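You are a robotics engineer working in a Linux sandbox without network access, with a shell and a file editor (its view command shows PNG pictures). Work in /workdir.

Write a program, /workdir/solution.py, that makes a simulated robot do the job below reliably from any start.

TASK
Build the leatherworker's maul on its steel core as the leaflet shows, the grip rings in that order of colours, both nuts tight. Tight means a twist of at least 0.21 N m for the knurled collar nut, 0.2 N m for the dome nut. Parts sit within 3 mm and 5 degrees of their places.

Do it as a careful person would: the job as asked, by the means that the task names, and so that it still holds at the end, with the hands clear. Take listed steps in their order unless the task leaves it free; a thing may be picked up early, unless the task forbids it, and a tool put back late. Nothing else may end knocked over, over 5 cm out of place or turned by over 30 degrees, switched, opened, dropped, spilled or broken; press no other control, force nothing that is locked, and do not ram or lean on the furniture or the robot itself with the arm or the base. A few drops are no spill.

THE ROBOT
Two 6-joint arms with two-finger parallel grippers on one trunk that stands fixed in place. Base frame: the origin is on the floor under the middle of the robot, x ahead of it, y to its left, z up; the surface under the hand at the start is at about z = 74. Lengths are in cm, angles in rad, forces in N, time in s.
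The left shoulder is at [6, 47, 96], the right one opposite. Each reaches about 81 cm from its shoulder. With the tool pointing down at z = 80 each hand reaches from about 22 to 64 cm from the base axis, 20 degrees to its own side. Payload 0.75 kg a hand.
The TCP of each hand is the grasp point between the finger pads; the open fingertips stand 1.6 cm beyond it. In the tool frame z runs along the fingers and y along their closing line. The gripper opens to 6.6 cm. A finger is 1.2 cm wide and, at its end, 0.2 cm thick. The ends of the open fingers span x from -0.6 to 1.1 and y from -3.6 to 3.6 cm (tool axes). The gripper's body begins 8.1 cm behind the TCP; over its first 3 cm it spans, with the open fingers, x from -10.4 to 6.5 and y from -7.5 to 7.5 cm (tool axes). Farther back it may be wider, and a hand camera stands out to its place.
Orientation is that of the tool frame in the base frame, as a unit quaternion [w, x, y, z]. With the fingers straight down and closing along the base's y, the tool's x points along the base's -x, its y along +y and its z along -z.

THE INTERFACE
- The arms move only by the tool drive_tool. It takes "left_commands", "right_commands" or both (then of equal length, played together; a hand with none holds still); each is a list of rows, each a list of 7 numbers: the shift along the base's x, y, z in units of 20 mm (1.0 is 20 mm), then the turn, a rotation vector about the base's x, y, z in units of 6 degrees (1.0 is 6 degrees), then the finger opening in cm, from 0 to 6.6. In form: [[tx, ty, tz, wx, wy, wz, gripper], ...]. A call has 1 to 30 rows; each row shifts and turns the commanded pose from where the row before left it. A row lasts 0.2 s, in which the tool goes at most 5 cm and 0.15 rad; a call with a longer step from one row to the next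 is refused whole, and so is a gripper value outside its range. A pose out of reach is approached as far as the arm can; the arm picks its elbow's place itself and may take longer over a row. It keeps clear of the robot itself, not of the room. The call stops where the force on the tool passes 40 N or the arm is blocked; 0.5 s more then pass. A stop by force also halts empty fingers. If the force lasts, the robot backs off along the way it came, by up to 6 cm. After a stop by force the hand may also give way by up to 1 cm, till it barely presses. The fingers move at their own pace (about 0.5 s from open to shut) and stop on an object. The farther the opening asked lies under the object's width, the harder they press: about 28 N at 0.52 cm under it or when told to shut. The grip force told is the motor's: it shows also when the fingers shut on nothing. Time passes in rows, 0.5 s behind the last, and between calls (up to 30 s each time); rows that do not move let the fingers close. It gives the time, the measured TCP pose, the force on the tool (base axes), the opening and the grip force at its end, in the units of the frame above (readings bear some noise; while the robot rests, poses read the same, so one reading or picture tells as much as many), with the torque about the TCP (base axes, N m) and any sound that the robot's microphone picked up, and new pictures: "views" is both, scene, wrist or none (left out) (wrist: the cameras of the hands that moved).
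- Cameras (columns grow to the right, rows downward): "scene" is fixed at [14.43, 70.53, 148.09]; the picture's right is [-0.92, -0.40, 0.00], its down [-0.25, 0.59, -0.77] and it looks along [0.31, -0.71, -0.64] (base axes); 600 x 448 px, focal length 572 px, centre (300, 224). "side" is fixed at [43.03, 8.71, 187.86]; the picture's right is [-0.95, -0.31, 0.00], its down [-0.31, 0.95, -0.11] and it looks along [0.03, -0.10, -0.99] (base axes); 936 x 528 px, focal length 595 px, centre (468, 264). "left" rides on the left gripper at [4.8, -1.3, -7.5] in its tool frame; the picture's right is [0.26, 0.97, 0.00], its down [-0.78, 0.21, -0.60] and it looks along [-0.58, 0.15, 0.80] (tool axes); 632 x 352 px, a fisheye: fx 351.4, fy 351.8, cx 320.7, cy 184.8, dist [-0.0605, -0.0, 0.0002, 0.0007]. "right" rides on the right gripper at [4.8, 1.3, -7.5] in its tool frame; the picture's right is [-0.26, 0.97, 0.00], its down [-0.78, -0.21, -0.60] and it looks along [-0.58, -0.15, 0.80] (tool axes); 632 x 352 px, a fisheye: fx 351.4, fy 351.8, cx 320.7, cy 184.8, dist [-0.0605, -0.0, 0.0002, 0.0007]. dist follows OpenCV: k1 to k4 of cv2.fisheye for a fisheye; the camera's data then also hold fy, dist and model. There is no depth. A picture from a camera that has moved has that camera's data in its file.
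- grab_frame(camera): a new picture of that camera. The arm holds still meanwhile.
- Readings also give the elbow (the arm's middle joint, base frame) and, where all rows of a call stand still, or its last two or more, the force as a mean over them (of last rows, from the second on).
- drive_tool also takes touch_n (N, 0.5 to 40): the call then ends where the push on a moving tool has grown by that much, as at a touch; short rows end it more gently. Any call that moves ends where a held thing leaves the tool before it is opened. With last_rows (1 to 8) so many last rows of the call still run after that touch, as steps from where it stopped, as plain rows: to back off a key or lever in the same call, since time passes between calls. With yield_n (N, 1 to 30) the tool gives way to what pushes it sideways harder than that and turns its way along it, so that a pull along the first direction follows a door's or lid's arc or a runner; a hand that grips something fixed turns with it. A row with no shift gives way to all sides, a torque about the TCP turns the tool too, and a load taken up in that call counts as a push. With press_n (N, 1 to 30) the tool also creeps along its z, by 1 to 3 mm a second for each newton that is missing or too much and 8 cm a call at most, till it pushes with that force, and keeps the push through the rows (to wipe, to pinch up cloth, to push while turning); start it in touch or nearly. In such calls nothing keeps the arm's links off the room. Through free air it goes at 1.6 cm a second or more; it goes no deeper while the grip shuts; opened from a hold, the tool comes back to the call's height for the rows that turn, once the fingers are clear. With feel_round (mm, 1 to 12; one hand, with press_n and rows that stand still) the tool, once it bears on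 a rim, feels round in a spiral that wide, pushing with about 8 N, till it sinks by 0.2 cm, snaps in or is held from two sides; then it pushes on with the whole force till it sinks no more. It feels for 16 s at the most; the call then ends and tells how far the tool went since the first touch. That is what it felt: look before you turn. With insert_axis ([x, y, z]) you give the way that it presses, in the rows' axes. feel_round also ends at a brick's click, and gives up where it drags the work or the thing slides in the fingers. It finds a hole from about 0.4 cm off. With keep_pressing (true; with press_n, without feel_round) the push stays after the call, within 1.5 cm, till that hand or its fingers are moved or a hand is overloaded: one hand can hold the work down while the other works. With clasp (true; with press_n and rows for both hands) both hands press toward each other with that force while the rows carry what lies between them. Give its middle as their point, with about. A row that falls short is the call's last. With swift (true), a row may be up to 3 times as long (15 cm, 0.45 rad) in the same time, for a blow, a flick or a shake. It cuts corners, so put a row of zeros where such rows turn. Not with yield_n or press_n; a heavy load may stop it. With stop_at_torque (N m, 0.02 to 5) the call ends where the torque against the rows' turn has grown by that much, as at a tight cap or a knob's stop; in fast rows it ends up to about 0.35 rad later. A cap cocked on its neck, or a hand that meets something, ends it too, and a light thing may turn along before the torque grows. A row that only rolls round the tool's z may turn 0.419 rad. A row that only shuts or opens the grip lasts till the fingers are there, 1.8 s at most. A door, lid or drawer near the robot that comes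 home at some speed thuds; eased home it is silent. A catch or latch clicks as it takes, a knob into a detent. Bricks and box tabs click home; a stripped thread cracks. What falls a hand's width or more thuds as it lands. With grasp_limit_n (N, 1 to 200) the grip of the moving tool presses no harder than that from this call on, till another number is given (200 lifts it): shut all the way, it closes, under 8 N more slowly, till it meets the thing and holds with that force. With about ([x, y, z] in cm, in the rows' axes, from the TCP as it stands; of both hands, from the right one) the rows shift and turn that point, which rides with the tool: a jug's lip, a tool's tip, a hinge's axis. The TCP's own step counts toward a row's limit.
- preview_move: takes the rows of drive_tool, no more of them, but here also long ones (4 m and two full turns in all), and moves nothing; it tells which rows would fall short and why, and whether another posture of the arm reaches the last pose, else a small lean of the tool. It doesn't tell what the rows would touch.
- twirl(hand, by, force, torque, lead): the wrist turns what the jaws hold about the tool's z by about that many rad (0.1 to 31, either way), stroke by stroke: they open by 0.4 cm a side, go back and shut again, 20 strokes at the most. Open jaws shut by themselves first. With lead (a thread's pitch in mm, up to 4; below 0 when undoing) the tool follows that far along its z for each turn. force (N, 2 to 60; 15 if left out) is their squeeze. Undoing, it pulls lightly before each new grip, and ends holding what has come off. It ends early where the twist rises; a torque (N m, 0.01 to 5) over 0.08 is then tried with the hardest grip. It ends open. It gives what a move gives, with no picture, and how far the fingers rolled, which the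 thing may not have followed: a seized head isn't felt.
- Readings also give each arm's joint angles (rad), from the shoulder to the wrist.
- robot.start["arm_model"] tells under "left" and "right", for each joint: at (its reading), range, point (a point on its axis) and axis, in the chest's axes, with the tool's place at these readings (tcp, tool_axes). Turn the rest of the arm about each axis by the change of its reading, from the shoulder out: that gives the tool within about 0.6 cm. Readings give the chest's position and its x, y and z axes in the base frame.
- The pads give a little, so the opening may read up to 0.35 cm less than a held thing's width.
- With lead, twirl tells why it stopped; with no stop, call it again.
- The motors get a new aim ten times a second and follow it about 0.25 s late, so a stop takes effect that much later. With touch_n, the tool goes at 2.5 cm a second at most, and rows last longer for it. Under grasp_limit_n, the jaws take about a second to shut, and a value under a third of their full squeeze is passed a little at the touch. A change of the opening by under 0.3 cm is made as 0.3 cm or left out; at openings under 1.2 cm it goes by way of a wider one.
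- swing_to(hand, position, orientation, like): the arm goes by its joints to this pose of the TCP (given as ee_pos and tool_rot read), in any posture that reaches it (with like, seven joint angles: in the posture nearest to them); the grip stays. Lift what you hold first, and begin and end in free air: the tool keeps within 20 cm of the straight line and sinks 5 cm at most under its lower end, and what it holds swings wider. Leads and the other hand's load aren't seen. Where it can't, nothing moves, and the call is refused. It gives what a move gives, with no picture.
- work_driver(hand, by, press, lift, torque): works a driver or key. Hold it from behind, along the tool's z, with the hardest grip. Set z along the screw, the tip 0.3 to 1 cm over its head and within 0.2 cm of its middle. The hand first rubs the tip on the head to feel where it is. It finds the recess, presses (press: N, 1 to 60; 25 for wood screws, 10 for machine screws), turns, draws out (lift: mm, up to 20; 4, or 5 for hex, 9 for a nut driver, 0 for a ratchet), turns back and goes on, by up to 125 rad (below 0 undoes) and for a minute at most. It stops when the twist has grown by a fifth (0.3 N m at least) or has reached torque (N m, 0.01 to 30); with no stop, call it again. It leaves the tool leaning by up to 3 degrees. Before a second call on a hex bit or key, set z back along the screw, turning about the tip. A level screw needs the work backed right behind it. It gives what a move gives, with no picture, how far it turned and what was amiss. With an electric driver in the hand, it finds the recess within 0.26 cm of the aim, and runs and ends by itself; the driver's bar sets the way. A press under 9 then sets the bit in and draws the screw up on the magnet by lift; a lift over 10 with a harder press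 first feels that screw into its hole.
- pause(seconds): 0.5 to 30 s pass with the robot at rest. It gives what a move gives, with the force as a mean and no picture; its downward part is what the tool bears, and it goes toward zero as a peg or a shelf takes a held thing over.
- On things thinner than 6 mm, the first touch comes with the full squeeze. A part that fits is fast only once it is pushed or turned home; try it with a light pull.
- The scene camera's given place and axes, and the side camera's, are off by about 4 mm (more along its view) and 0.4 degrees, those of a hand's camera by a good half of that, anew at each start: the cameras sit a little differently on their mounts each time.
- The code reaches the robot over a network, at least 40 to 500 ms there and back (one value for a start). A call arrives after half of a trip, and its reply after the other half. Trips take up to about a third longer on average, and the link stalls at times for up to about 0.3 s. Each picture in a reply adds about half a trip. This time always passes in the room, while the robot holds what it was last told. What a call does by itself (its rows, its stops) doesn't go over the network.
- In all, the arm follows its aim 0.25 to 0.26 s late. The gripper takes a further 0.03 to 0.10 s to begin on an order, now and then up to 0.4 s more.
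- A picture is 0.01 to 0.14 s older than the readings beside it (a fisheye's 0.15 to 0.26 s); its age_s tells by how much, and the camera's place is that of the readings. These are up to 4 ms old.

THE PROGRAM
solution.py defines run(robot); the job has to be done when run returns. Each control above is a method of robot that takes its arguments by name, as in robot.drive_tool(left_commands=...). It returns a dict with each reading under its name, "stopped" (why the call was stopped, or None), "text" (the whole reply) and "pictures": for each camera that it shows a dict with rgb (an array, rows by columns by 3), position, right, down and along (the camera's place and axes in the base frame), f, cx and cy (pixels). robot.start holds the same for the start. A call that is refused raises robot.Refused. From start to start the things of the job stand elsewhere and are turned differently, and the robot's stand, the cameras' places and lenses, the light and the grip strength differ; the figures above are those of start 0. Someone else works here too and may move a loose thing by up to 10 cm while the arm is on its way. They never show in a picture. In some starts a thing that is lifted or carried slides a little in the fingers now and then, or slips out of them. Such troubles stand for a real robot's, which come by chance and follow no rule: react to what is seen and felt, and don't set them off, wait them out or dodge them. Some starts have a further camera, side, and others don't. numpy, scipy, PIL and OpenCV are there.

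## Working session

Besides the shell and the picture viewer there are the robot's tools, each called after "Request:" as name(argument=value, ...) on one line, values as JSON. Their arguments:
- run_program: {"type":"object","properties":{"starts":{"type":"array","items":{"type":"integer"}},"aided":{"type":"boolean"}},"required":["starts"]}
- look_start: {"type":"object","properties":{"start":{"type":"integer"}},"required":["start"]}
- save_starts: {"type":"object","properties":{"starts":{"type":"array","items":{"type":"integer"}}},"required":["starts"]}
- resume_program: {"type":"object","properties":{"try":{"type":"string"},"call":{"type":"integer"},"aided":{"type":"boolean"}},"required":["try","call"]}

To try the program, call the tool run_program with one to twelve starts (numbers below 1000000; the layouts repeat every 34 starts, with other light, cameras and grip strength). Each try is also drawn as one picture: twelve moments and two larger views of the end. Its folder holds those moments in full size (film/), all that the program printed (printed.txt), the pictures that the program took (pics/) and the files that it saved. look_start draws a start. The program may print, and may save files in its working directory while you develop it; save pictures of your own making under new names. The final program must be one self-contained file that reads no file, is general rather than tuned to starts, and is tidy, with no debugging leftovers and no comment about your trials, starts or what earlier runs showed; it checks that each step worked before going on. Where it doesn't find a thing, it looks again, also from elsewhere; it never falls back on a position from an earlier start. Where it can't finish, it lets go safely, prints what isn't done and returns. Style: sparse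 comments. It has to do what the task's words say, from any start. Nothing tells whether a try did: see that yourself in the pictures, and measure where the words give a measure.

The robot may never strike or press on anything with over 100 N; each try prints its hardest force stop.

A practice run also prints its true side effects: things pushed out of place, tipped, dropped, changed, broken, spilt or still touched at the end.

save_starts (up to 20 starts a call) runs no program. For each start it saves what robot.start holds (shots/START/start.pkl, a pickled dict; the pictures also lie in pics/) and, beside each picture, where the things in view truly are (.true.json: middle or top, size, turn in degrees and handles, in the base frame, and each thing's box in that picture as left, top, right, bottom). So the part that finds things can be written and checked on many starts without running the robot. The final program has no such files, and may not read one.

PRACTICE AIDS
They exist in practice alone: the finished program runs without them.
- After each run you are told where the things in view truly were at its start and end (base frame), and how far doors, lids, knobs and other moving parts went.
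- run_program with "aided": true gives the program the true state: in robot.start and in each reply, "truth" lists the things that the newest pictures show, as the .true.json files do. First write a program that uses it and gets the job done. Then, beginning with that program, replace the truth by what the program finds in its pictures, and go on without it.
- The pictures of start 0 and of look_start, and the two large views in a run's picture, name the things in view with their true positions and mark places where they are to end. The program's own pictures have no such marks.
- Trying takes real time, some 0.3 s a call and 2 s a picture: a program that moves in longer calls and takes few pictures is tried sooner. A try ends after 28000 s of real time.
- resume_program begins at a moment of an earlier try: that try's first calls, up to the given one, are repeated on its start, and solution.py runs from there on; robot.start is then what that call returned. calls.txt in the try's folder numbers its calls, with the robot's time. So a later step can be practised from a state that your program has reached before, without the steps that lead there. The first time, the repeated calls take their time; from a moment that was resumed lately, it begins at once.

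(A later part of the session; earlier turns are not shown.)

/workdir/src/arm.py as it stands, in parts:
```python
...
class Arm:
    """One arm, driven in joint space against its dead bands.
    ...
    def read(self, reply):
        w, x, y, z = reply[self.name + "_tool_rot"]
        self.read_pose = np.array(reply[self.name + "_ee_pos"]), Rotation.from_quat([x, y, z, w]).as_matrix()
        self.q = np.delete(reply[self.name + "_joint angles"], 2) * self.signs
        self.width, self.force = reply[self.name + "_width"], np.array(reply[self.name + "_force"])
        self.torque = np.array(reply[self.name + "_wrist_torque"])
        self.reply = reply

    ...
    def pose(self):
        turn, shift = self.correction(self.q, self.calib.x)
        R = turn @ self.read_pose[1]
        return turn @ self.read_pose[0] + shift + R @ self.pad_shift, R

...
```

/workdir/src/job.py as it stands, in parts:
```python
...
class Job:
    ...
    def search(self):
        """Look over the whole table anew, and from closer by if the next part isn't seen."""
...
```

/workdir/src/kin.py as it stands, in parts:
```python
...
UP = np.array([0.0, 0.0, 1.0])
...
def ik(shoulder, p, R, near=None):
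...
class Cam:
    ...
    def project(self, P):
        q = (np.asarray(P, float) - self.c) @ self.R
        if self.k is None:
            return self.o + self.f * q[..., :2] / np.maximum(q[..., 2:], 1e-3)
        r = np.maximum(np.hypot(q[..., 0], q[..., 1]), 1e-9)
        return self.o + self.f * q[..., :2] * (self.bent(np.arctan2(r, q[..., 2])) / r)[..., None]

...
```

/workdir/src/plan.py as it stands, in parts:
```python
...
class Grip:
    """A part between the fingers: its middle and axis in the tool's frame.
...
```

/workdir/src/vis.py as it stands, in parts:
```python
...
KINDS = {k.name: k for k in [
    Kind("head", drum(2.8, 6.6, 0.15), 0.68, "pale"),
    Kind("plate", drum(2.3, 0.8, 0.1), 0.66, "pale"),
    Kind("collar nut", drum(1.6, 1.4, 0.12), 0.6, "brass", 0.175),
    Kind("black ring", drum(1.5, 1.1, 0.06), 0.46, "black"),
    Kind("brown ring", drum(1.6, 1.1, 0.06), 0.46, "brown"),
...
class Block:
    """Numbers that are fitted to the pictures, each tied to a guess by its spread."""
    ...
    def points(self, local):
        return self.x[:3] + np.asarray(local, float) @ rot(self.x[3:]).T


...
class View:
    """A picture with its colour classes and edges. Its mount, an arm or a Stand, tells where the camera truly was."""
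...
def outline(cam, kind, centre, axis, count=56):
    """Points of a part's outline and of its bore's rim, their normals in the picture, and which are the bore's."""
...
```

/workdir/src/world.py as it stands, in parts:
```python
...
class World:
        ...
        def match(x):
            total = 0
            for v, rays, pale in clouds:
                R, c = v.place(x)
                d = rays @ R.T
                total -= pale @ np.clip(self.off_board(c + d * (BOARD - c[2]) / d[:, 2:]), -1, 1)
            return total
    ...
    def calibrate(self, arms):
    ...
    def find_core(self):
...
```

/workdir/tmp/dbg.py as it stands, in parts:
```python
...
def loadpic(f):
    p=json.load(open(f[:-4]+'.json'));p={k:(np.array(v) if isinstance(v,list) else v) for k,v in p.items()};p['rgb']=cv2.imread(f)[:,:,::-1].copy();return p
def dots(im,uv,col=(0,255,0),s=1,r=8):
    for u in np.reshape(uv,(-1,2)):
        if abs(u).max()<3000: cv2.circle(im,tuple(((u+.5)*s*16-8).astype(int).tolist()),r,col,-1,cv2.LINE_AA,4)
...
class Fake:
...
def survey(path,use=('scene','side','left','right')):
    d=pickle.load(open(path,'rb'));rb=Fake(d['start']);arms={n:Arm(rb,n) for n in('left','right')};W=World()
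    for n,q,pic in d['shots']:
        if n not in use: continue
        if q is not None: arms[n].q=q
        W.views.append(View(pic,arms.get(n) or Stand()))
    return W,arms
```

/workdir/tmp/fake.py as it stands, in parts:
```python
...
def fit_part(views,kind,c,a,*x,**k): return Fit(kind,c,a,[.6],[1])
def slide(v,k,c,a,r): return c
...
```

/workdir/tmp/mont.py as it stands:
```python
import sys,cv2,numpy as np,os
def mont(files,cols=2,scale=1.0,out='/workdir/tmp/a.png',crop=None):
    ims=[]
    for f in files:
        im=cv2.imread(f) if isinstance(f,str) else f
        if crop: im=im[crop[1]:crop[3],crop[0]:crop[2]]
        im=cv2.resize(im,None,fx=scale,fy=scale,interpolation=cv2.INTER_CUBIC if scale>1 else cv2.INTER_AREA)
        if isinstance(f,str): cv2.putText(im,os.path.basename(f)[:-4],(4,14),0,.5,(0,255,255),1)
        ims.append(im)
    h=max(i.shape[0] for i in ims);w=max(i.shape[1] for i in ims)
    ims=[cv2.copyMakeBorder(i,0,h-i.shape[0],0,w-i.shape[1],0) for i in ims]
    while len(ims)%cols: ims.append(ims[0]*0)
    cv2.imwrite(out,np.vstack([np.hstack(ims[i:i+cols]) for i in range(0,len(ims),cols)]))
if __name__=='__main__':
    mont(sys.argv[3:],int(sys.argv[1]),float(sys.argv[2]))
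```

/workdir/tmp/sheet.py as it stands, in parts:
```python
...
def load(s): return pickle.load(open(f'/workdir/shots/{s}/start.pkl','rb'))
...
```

View /workdir/tmp/a.png

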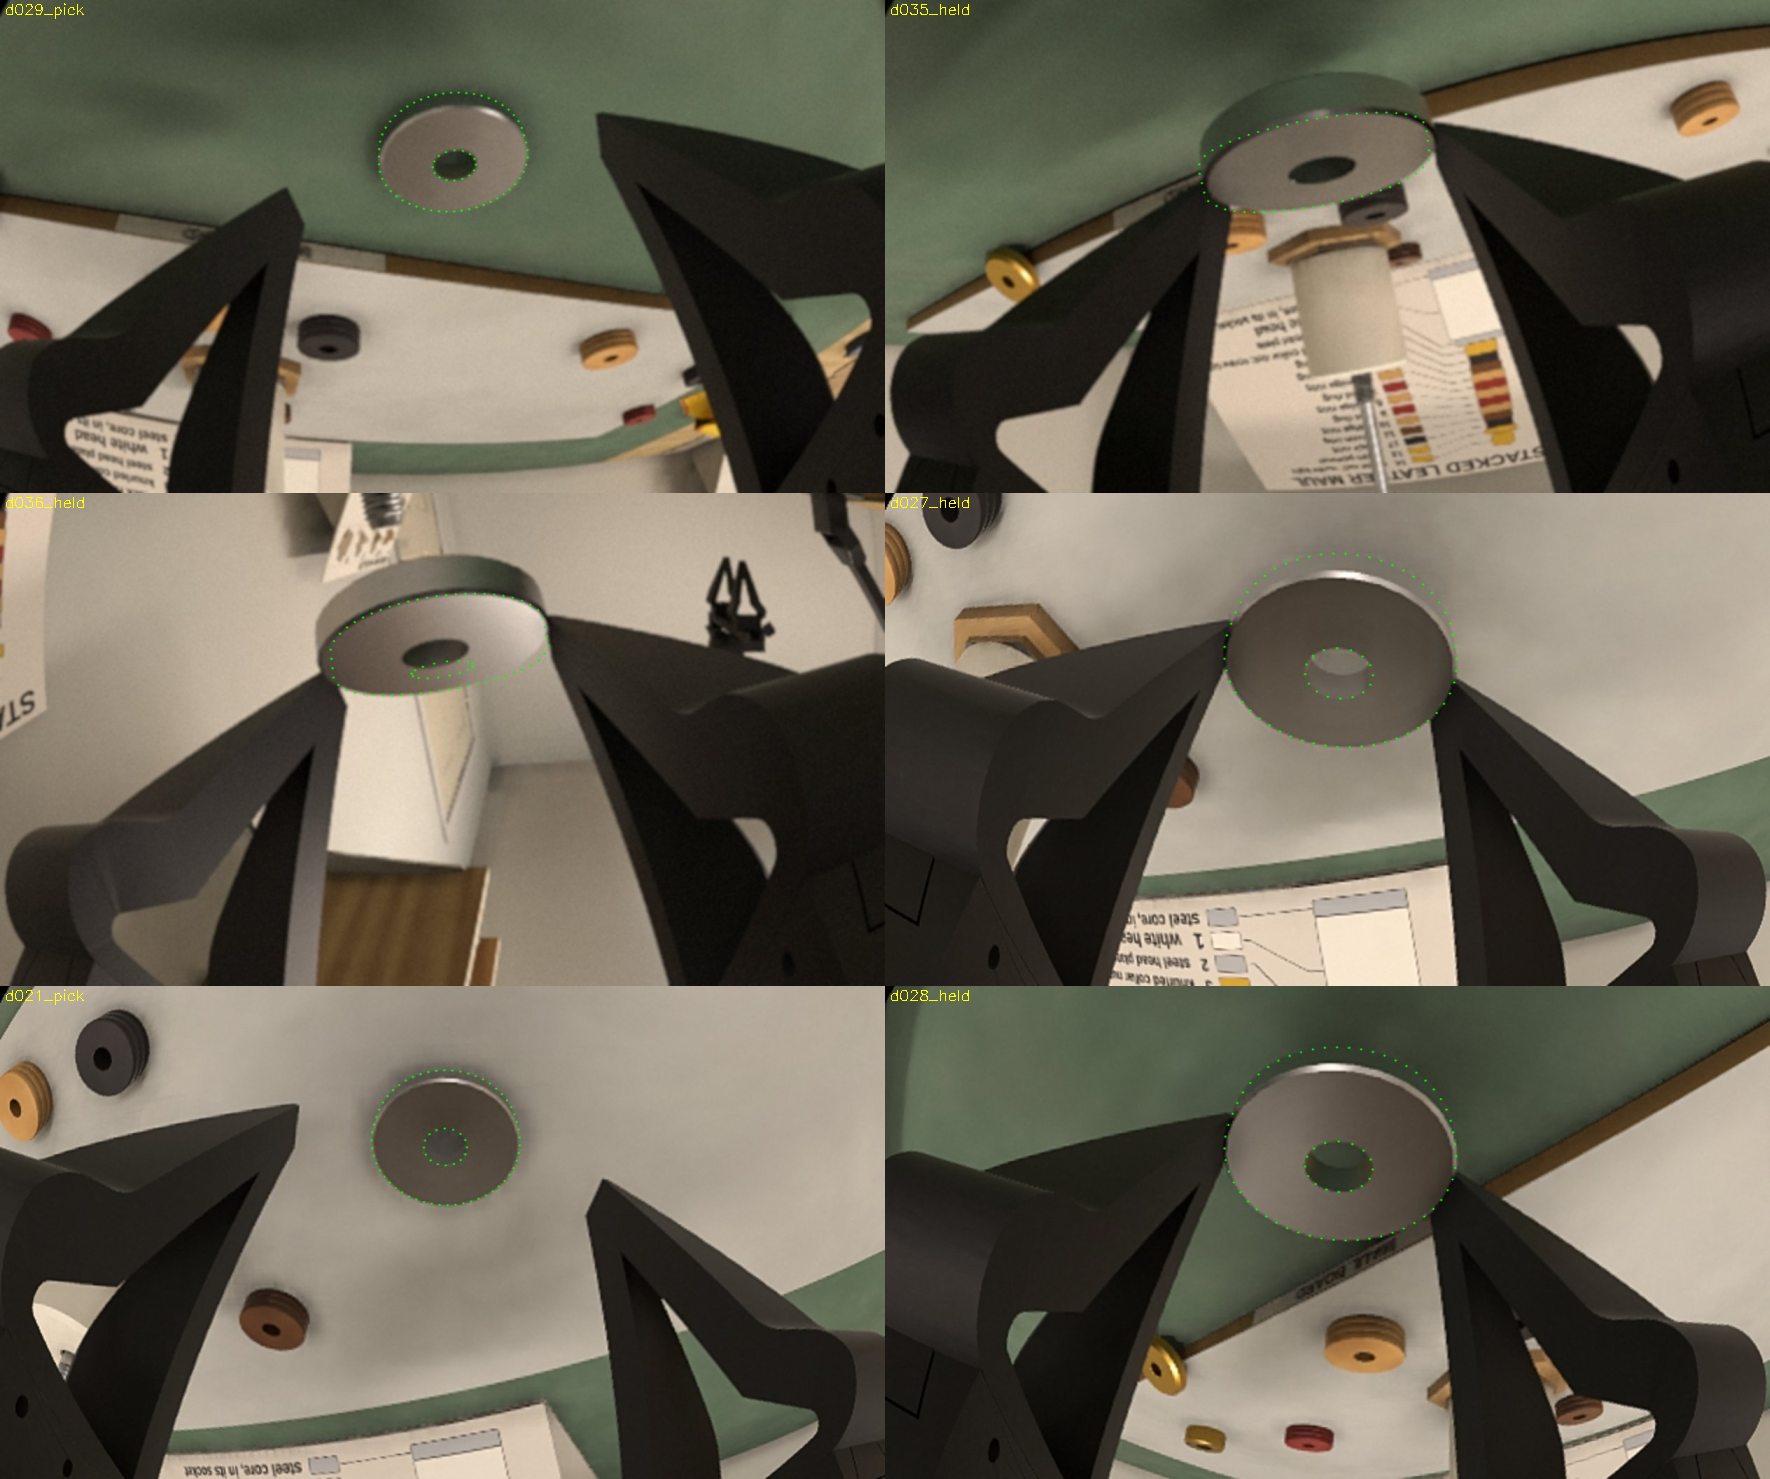

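```bash
cd /workdir; ls runs/009_start0/pics | head -40 | tr '\n' ' '; ls runs/009_start0/pics | wc -l; cat runs/009_start0/pics/$(ls runs/009_start0/pics | grep json | tail -1); echo; head -30 runs/009_start0/calls.txt | cut -c1-150; cat tmp/t9.py; cat tmp/dbg.py; cat tmp/t2.py
```

```text
000_left.json 000_left.png 000_right.json 000_right.png 000_scene.json 000_scene.png 000_side.json 000_side.png 006_scene.json 006_scene.png 007_side.json 007_side.png 009_left.json 009_left.png 012_left.json 012_left.png 014_left.json 014_left.png 017_left.json 017_left.png 019_left.json 019_left.png 022_left.json 022_left.png 024_left.json 024_left.png 027_left.json 027_left.png 031_right.json 031_right.png 033_right.json 033_right.png 036_right.json 036_right.png 038_right.json 038_right.png 041_right.json 041_right.png 043_right.json 043_right.png 252
{"position": [24.71, -36.34, 95.46], "right": [-0.3186, 0.9392, 0.1284], "down": [0.5677, 0.0805, 0.8193], "along": [0.7592, 0.3339, -0.5588], "f": 351.4, "cx": 320.7, "cy": 184.8, "fy": 351.8, "dist": [-0.0605, -0.0, 0.0002, 0.0007], "model": "fisheye", "age_s": 0.243}
1 1.0 s drive_tool
2 4.3 s drive_tool
3 5.8 s drive_tool
4 9.5 s drive_tool
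5 9.6 s grab_frame
6 10.0 s grab_frame
7 12.7 s drive_tool
8 12.9 s grab_frame
9 15.5 s drive_tool
10 15.7 s grab_frame
11 18.5 s drive_tool
12 18.6 s grab_frame
13 23.1 s drive_tool
14 23.2 s grab_frame
15 25.4 s drive_tool
16 25.6 s grab_frame
17 28.4 s drive_tool
18 28.6 s grab_frame
19 32.2 s drive_tool
20 32.4 s grab_frame
21 36.8 s drive_tool
22 36.9 s grab_frame
23 39.6 s drive_tool
24 42.0 s drive_tool
25 42.2 s grab_frame
26 44.8 s drive_tool
27 45.0 s grab_frame
28 47.8 s drive_tool
29 47.9 s grab_frame
30 52.4 s drive_tool
exec(open('/workdir/tmp/dbg.py').read())
def log(*a): print(*a)
ORDER=['head','plate','collar nut']+[c+' ring' for c in'black brown beige red beige red beige brown black'.split()]+['pommel','dome nut']
def world(s):
    st=pickle.load(open(f'shots/{s}/start.pkl','rb'));arms=[Arm(Fake(st),n) for n in('left','right')]
    T=things(s);W=World();c=[t['centre'] for t in T if 'core' in t['name']];c=c[0][:2] if c else {16:[51,-3.5],26:[56,-8.5]}[s]
    W.core=Block([*c,75.2,0,0,0],[1]*6);W.board=Block([c[0]+2,c[1],75.2,0,0,0],[1]*6);W.leaflet=c[0]+21.;n34=0
    for t in T:
        k=tkinds(t)
        if not k: continue
        if len(k)>1: k=[k[n34%2==0]];n34+=1
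        P=np.array(t['centre']);a=rad(t['tilt']);out=unit([W.off_board(P+d)-W.off_board(P) for d in np.eye(3)*.01])
        if k[0]=='collar nut' and a>1.4: out=np.array([0,1.,0])
        if k[0]=='dome nut' and a>3: W.leaflet=P[0]+1.3
        W.parts.append(Fit(KINDS[k[0]],P,UP*np.cos(a)+out*np.sin(a)))
    return W,arms
if __name__=='__main__':
 for s in map(int,sys.argv[1:]):
    W,arms=world(s);pl=Planner(W,arms);seat=1.;t=time.time();o=[]
    for n in ORDER:
        c=[p for p in W.parts if p.kind.name==n]
        if not c: o.append('?'+n);seat+=2*KINDS[n].half;continue
        part=min(c,key=lambda p:pl.takes(p,seat)[0]);tag=n[:3]
        for k in range(4):
            cost,grip,frame=pl.takes(part,seat)
            if cost<6: tag+=':%.0f(%.1f)'%(np.degrees(grip.tilt),cost);break
            for c,arm,grip,frame in pl.lifts(part)[:8]:
                put=pl.puts(arm,grip,seat,part)
                if put: break
            else: tag+=' FAIL %s %s'%(part.centre,cost);break
            tag+='>%s%.0f(%.1f)'%(arm.name[0],np.degrees(grip.tilt),c);W.parts.remove(part);part=put[0];W.parts.append(part)
        W.parts.remove(part)
        if part.kind.pitch:
            g,y=pl.sweep(part.kind,seat+1,seat);tag+='[%.0f:%.0f,%.0f]'%(np.degrees(g.tilt),*np.degrees(y[[0,-1]]))
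        W.stack.append(Fit(part.kind,W.core.points((seat+part.kind.half)*UP),UP));seat+=2*part.kind.half;o.append(tag)
    print(s,'%.0fs'%(time.time()-t),' '.join(o),flush=True)
import sys,pickle,json,glob,os,time
sys.path.insert(0,'/workdir/tmp')
for f in ('kin','vis','arm','world','find','plan','job'):
    if os.path.exists(f'/workdir/src/{f}.py'): exec(compile(open(f'/workdir/src/{f}.py').read(),f'/workdir/src/{f}.py','exec'))
from mont import mont
from tab import things
rad=np.radians
np.set_printoptions(precision=2,suppress=True,linewidth=190)
def loadpic(f):
    p=json.load(open(f[:-4]+'.json'));p={k:(np.array(v) if isinstance(v,list) else v) for k,v in p.items()};p['rgb']=cv2.imread(f)[:,:,::-1].copy();return p
def dots(im,uv,col=(0,255,0),s=1,r=8):
    for u in np.reshape(uv,(-1,2)):
        if abs(u).max()<3000: cv2.circle(im,tuple(((u+.5)*s*16-8).astype(int).tolist()),r,col,-1,cv2.LINE_AA,4)
def draw(im,cam,kind,c,a,col=(0,255,0),s=1):
    P,n,b=outline(cam,kind,np.array(c,float),a); dots(im,cam.project(P),col,s,max(8,int(5*s)))
def tkinds(t):
    n=t['name']
    if 'ring' in n: return {3.0:['black ring'],3.2:['brown ring'],3.4:['red ring','beige ring']}.get(t['size'][0],[])
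    return {'maul head':['head'],'head plate':['plate'],'brass pommel':['pommel'],'knurled collar nut':['collar nut'],'dome nut':['dome nut']}.get(n,[])
class Fake:
    def __init__(s,start): s.start=start
def survey(path,use=('scene','side','left','right')):
    d=pickle.load(open(path,'rb'));rb=Fake(d['start']);arms={n:Arm(rb,n) for n in('left','right')};W=World()
    for n,q,pic in d['shots']:
        if n not in use: continue
        if q is not None: arms[n].q=q
        W.views.append(View(pic,arms.get(n) or Stand()))
    return W,arms
exec(open('/workdir/tmp/dbg.py').read())
def truth(path):
    s=int(path.split('start')[1].split('/')[0])%34
    return things(s)
def check(path,use,verbose=True):
    t=time.time();W,arms=survey(path,use)
    W.calibrate(arms.values());W.find_core();t1=time.time()
    F=W.detect(W.views,KINDS.values());T=truth(path)
    tb=[x for x in T if 'board' in x['name']];sh=W.board.x[:3]*[1,1,0]-np.array(tb[0]['centre'])*[1,1,0] if tb else (W.core.x[:3]-[51,-3.5,75.2] if '16' in path else W.core.x[:3]-[56,-8.5,75.2])
    print(path,'%.1f %.1f'%(t1-t,time.time()-t1),'core',W.core.x[:3]-sh,np.degrees(W.core.x[3:]),len([x for x in T if tkinds(x)]))
    good=[];bad=[]
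    for f in F:
        m=[x for x in T if tkinds(x) and np.linalg.norm(f.centre-sh-x['centre'])<1.5]
        tilt=np.degrees(np.arccos(f.axis[2]))
        if m and f.kind.name in tkinds(m[0]):
            e=np.linalg.norm(f.centre-sh-m[0]['centre']);good.append((f.score,e))
            if e>.3 or abs(tilt-m[0]['tilt'])>5 or f.score<.3: print('   meh',f.kind.name,f.centre,'%.2f e %.2f tilt %.0f/%.0f'%(f.score,e,tilt,m[0]['tilt']),len(f.seen))
        elif f.score>.3 or m: print('   BAD',f.kind.name,f.centre,'%.2f tilt %.0f'%(f.score,tilt),m[0]['name'] if m else '',len(f.seen))
    for x in T:
        if tkinds(x) and not any(np.linalg.norm(f.centre-sh-x['centre'])<1.5 for f in F): print('   MISS',x['name'],x['centre'],x['tilt'])
    print('   found',len(good),'min score %.2f'%min(g[0] for g in good),'med err %.2f'%np.median([g[1] for g in good]))
    return W,arms,F
if __name__=='__main__':
  ims=[]
  for p in sorted(glob.glob(sys.argv[1]+'/survey.pkl')):
    W,_,F=check(p,sys.argv[2].split(','));ims+=[np.clip(np.hstack(W.dbg['pale'])*255,0,255).astype(np.uint8)]
  mont(ims[:12],2,1.5)
```

```bash
cd /workdir; cat > tmp/ds.py <<'EOF'
exec(open('/workdir/tmp/dbg.py').read())
import re
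def log(*a): pass
MOUNT={'left':(np.array([4.8,-1.3,-7.5]),np.array([[.26,.97,0],[-.78,.21,-.6],[-.58,.15,.8]]).T),'right':(np.array([4.8,1.3,-7.5]),np.array([[-.26,.97,0],[-.78,-.21,-.6],[-.58,-.15,.8]]).T)}
def build(run):
    W,arms=survey(run+'/survey.pkl');W.calibrate(arms.values());W.find_core()
    L=open(run+'/log.txt').read().split('\n')
    pads=[l for l in L if l.startswith('core')][0];pads=[np.array(eval(x)) for x in re.findall(r'array\((\[.*?\])\)',pads)]
    st=pickle.load(open(run+'/survey.pkl','rb'))['start'];M={}
    for n,s in zip(('left','right'),pads):
        a=arms[n];a.pad_shift=s;a.read(st);c=Cam(st['pictures'][n]);p,R=a.read_pose;M[n]=((c.c-p)@R,R.T@c.R)
    pics=sorted(glob.glob(run+'/pics/*_left.png')+glob.glob(run+'/pics/*_right.png'))
    small=np.array([cv2.resize(cv2.imread(f),(32,18),interpolation=cv2.INTER_AREA) for f in pics],float)
    out=[];kind=tilt=T=None
    for i,l in enumerate(L):
        if l.startswith('fetch'): kind=re.match(r'fetch ([a-z ]+) \[',l)[1]
        if l.startswith(' at'): tilt=float(re.search(r'\] (-?[\d.]+) \[',l)[1])
        if l.startswith('      T '): T=l
        m=re.match(r'   \[(\d+)\]',l)
        if m and kind:
            f=glob.glob(run+'/d%03d_*.jpg'%int(m[1]))[0];tag=f[:-4].split('_')[-1]
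            if tag in('tip',): continue
            k=abs(small-cv2.resize(cv2.imread(f),(32,18),interpolation=cv2.INTER_AREA)).mean((1,2,3)).argmin()
            n=pics[k][:-4].split('_')[-1];pic=loadpic(pics[k]);c=Cam(pic);R=c.R@M[n][1].T;p=c.c-R@M[n][0]
            a=arms[n];q=ik(a.shoulder,p,R)
            if q is None: continue
            tr=eval(T[T.index('[('):]) if T and '[(' in T else []
            out.append(dict(run=run,n=int(m[1]),tag=tag,kind=kind,tilt=tilt,pic=pics[k],arm=n,q=q,pose=(p,R),line=L[i+1] if tag in('held','seat') else L[i-1],truth=tr))
    return dict(items=out,calib={n:(a.calib.x,a.pad_shift,a.white) for n,a in arms.items()},core=W.core.x,board=W.board.x,start={k:v for k,v in st.items() if k!='pictures'})
def items(tag=None,kind=None):
    for d in pickle.load(open('/workdir/tmp/ds.pkl','rb')):
        arms={n:Arm(Fake(d['start']),n) for n in('left','right')}
        for n,a in arms.items(): a.calib.x,a.pad_shift,a.white=d['calib'][n]
        for it in d['items']:
            if tag in(None,it['tag']) and kind in(None,it['kind']):
                a=arms[it['arm']];a.q=it['q'];a.read_pose=it['pose']
                yield it,a,View(loadpic(it['pic']),a),d
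def crop(view,fits,c,size=110,s=2,text=''):
    im=cv2.resize(view.rgb[:,:,::-1],None,fx=s,fy=s,interpolation=cv2.INTER_CUBIC)
    for f in fits: dots(im,view.cam.project(outline(view.cam,f.kind,f.centre,f.axis)[0]),(0,255,0),s,14)
    u=(view.cam.project(c)*s).astype(int)+size*s;im=cv2.copyMakeBorder(im,*[size*s]*4,0)
    u=np.clip(u,size*s,np.array(im.shape[1::-1])-size*s)
    im=im[u[1]-int(size*s*.75):u[1]+int(size*s*.75),u[0]-size*s:u[0]+size*s].copy();cv2.putText(im,text,(3,13),0,.45,(0,255,255),1);return im
if __name__=='__main__':
    D=[build(r) for r in sorted(glob.glob('runs/009_start*')) if os.path.exists(r+'/survey.pkl')]
    pickle.dump(D,open('/workdir/tmp/ds.pkl','wb'));print([len(d['items']) for d in D])
EOF
time python3 tmp/ds.py
cat > tmp/u1.py <<'EOF'
exec(open('/workdir/tmp/ds.py').read().split("if __name__")[0])
ims=[cv2.resize(cv2.imread(glob.glob(it['run']+'/d%03d_*'%it['n'])[0]),(632,352),interpolation=cv2.INTER_AREA) for it,a,v,d in items(sys.argv[1],sys.argv[2])]
print(len(ims));mont(ims[::int(sys.argv[3])][:12],3,1)
EOF
python3 tmp/u1.py seat plate 1
```

```text
[35, 10, 151, 18, 14, 158, 22, 26]
6
real	0m31.086s
user	0m29.671s
sys	0m0.640s
```

View /workdir/tmp/a.png

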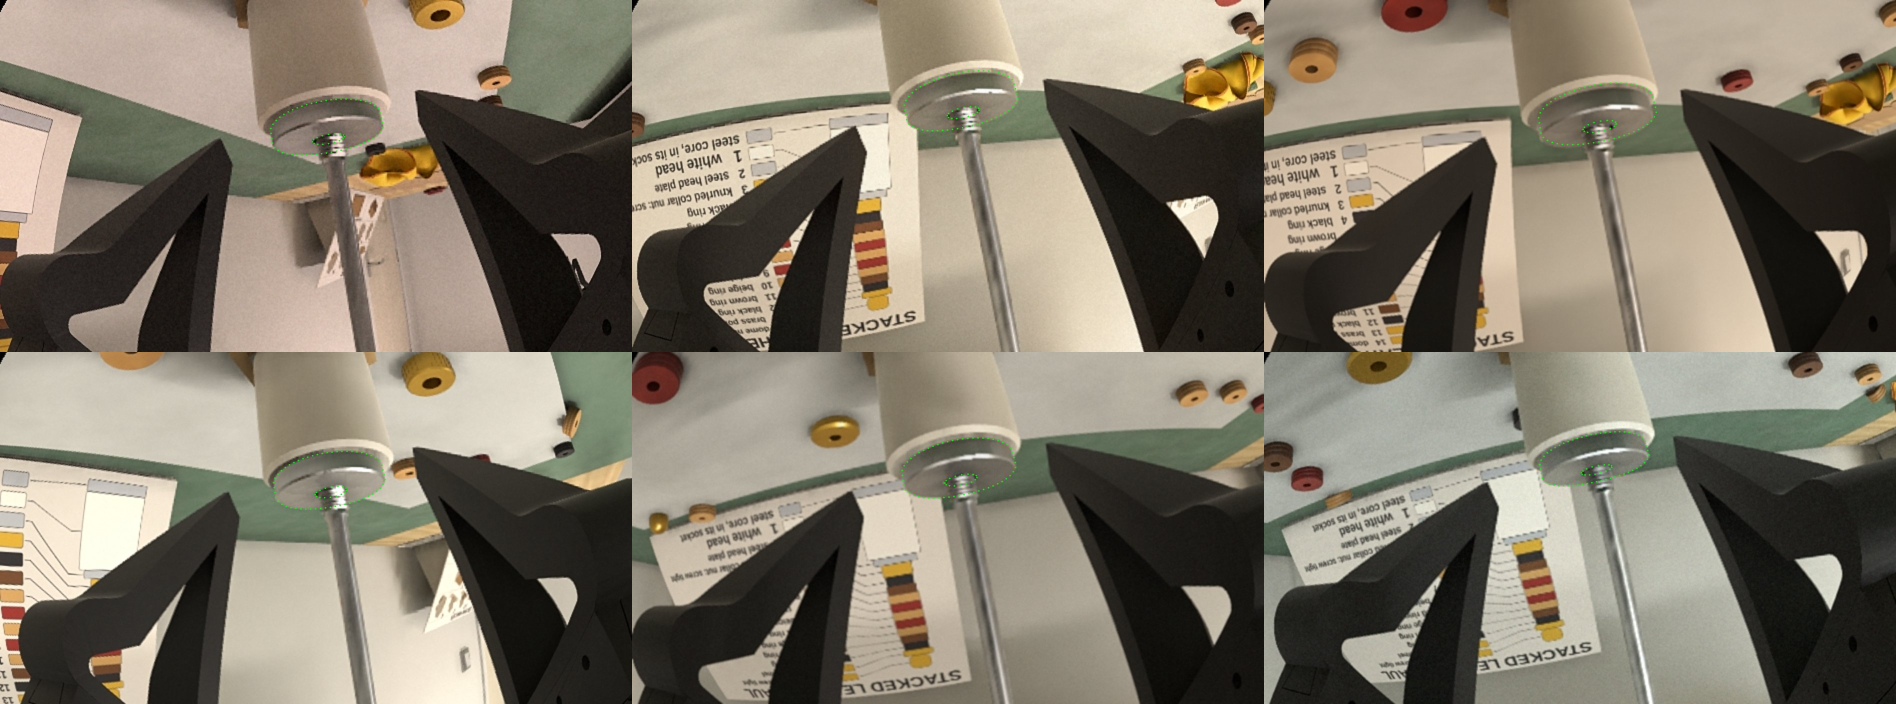

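```bash
cd /workdir; cat > tmp/u1.py <<'EOF'
exec(open('/workdir/tmp/ds.py').read().split("if __name__")[0])
ims=[]
for it,a,v,d in items(sys.argv[1],sys.argv[2]):
    p,R=a.pose();g=Grip(KINDS[it['kind']],rad(it['tilt']))
    ims.append(crop(v,[],p+R@g.centre,int(sys.argv[4]),2,'%s %d %.0f'%(it['run'][-7:],it['n'],it['tilt'])))
print(len(ims));mont(ims[::int(sys.argv[3])][:16],4,1)
EOF
python3 tmp/u1.py held plate 2 110
```

```text
36
```

View /workdir/tmp/a.png

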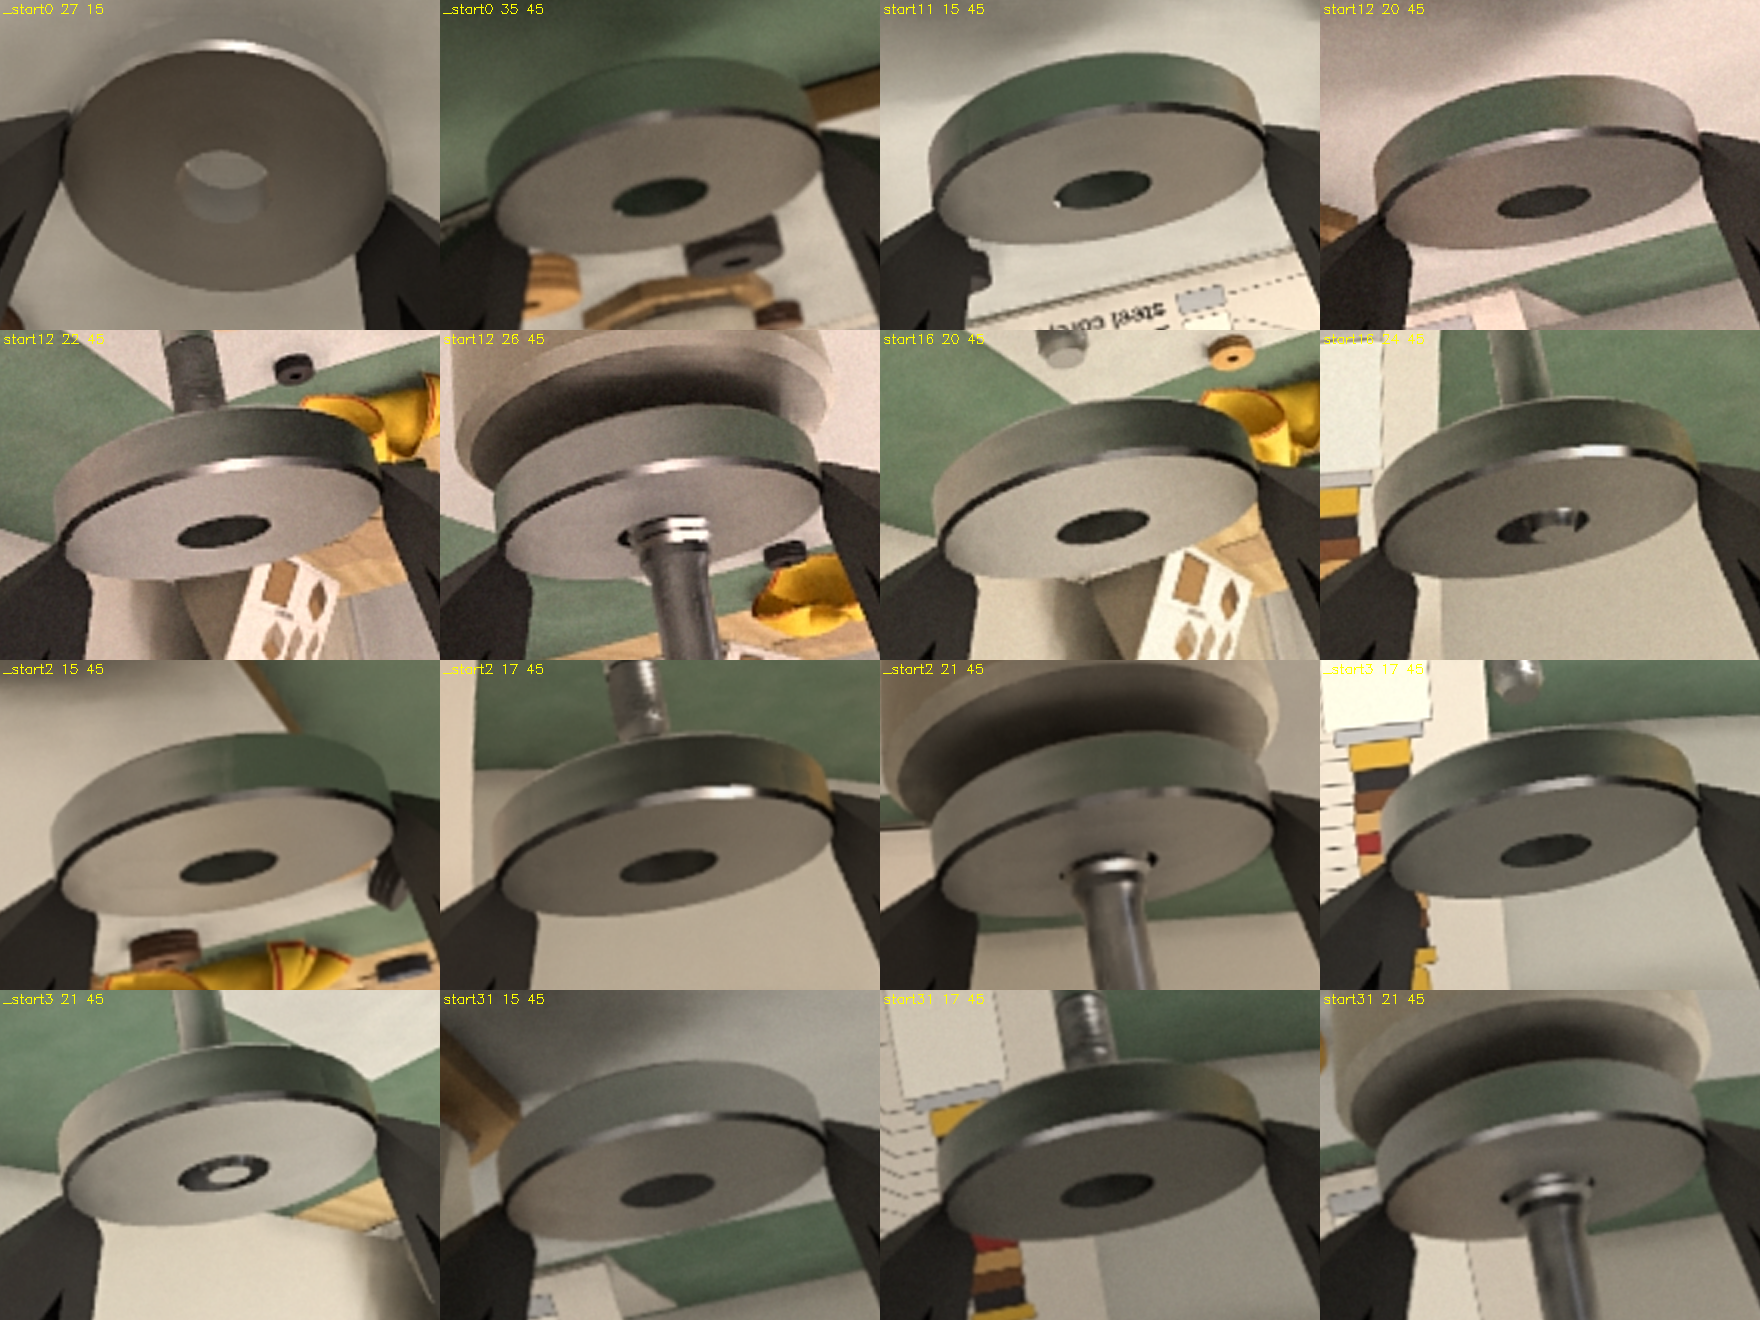

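```bash
cd /workdir; cat > tmp/u1.py <<'EOF'
exec(open('/workdir/tmp/ds.py').read().split("if __name__")[0])
ims=[]
for it,a,v,d in items(sys.argv[1],sys.argv[2]):
    p,R=a.pose();g=Grip(KINDS[it['kind']],rad(it['tilt']));c=p+R@g.centre
    f=fit_part([v],g.kind,slide(v,g.kind,c,R@g.axis,9),R@g.axis,3*np.eye(3),.1,anchor=c)
    ims.append(crop(v,[f],c,int(sys.argv[4]),3,'%s %d %.0f %.2f'%(it['run'][-7:],it['n'],it['tilt'],f.score)))
print(len(ims));mont(ims[::int(sys.argv[3])][:16],4,1)
EOF
python3 tmp/u1.py held "dome nut" 1 75
```

```text
17
```

View /workdir/tmp/a.png

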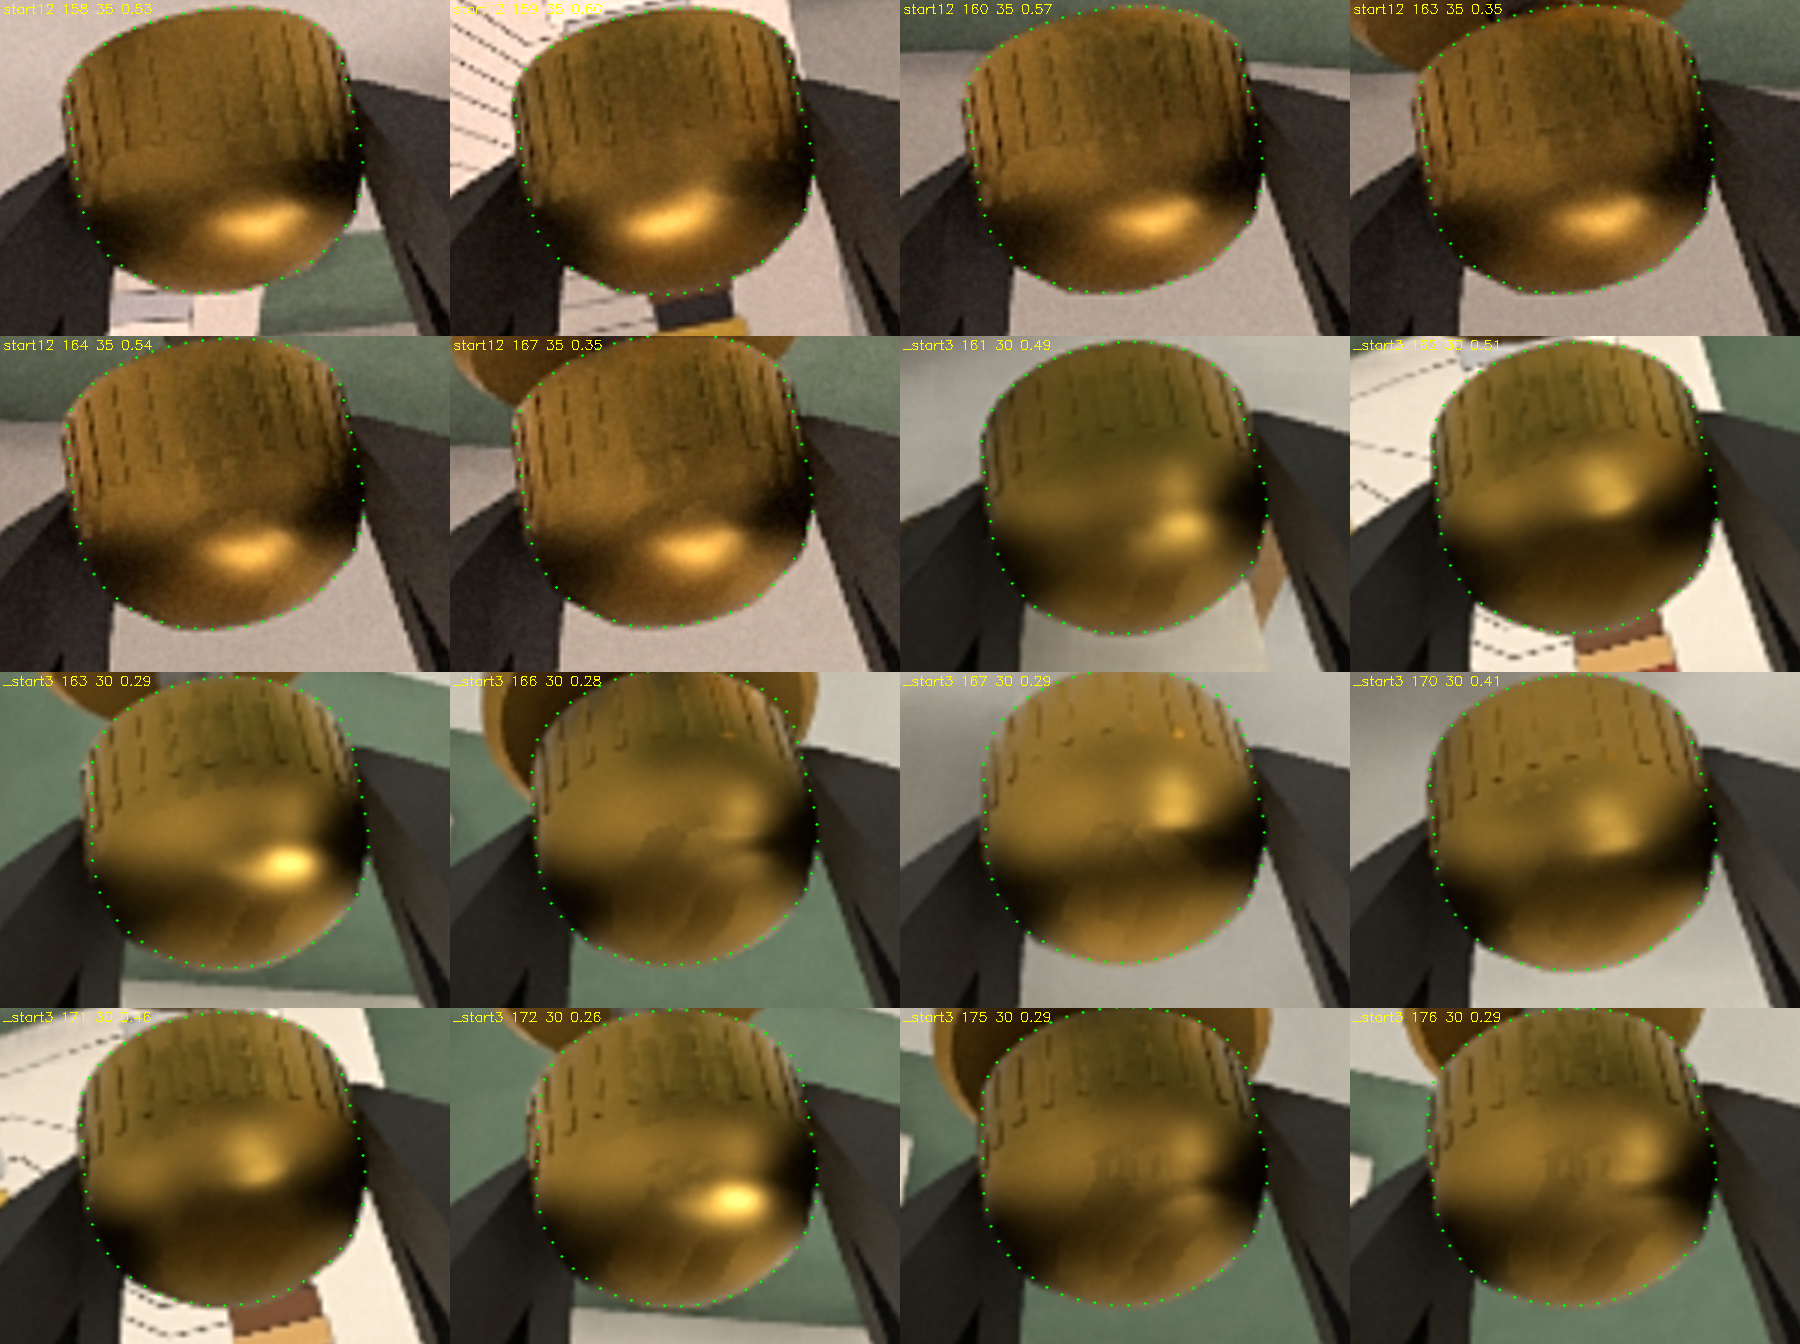

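```bash
cd /workdir; cat > tmp/u2.py <<'EOF'
exec(open('/workdir/tmp/ds.py').read().split("if __name__")[0])
ims=[]
for it,a,v,d in items('seat',sys.argv[1]):
    k=KINDS[it['kind']];foot=float(re.search(r'nut ([\d.]+)',it['line'])[1]);core=Block(d['core'],[1]*6);c=core.points((foot+k.half)*UP)
    f=fit_part([v],k,c,UP,np.diag([8,8,.3]),.002,(9,7,5,3,2,1.5))
    ims.append(crop(v,[f],c,int(sys.argv[3]),3,'%s %d %.2f %.2f'%(it['run'][-7:],it['n'],foot,f.score)))
print(len(ims));mont(ims[::int(sys.argv[2])][:12],3,1)
EOF
python3 tmp/u2.py "dome nut" 2 100
```

```text
35
```

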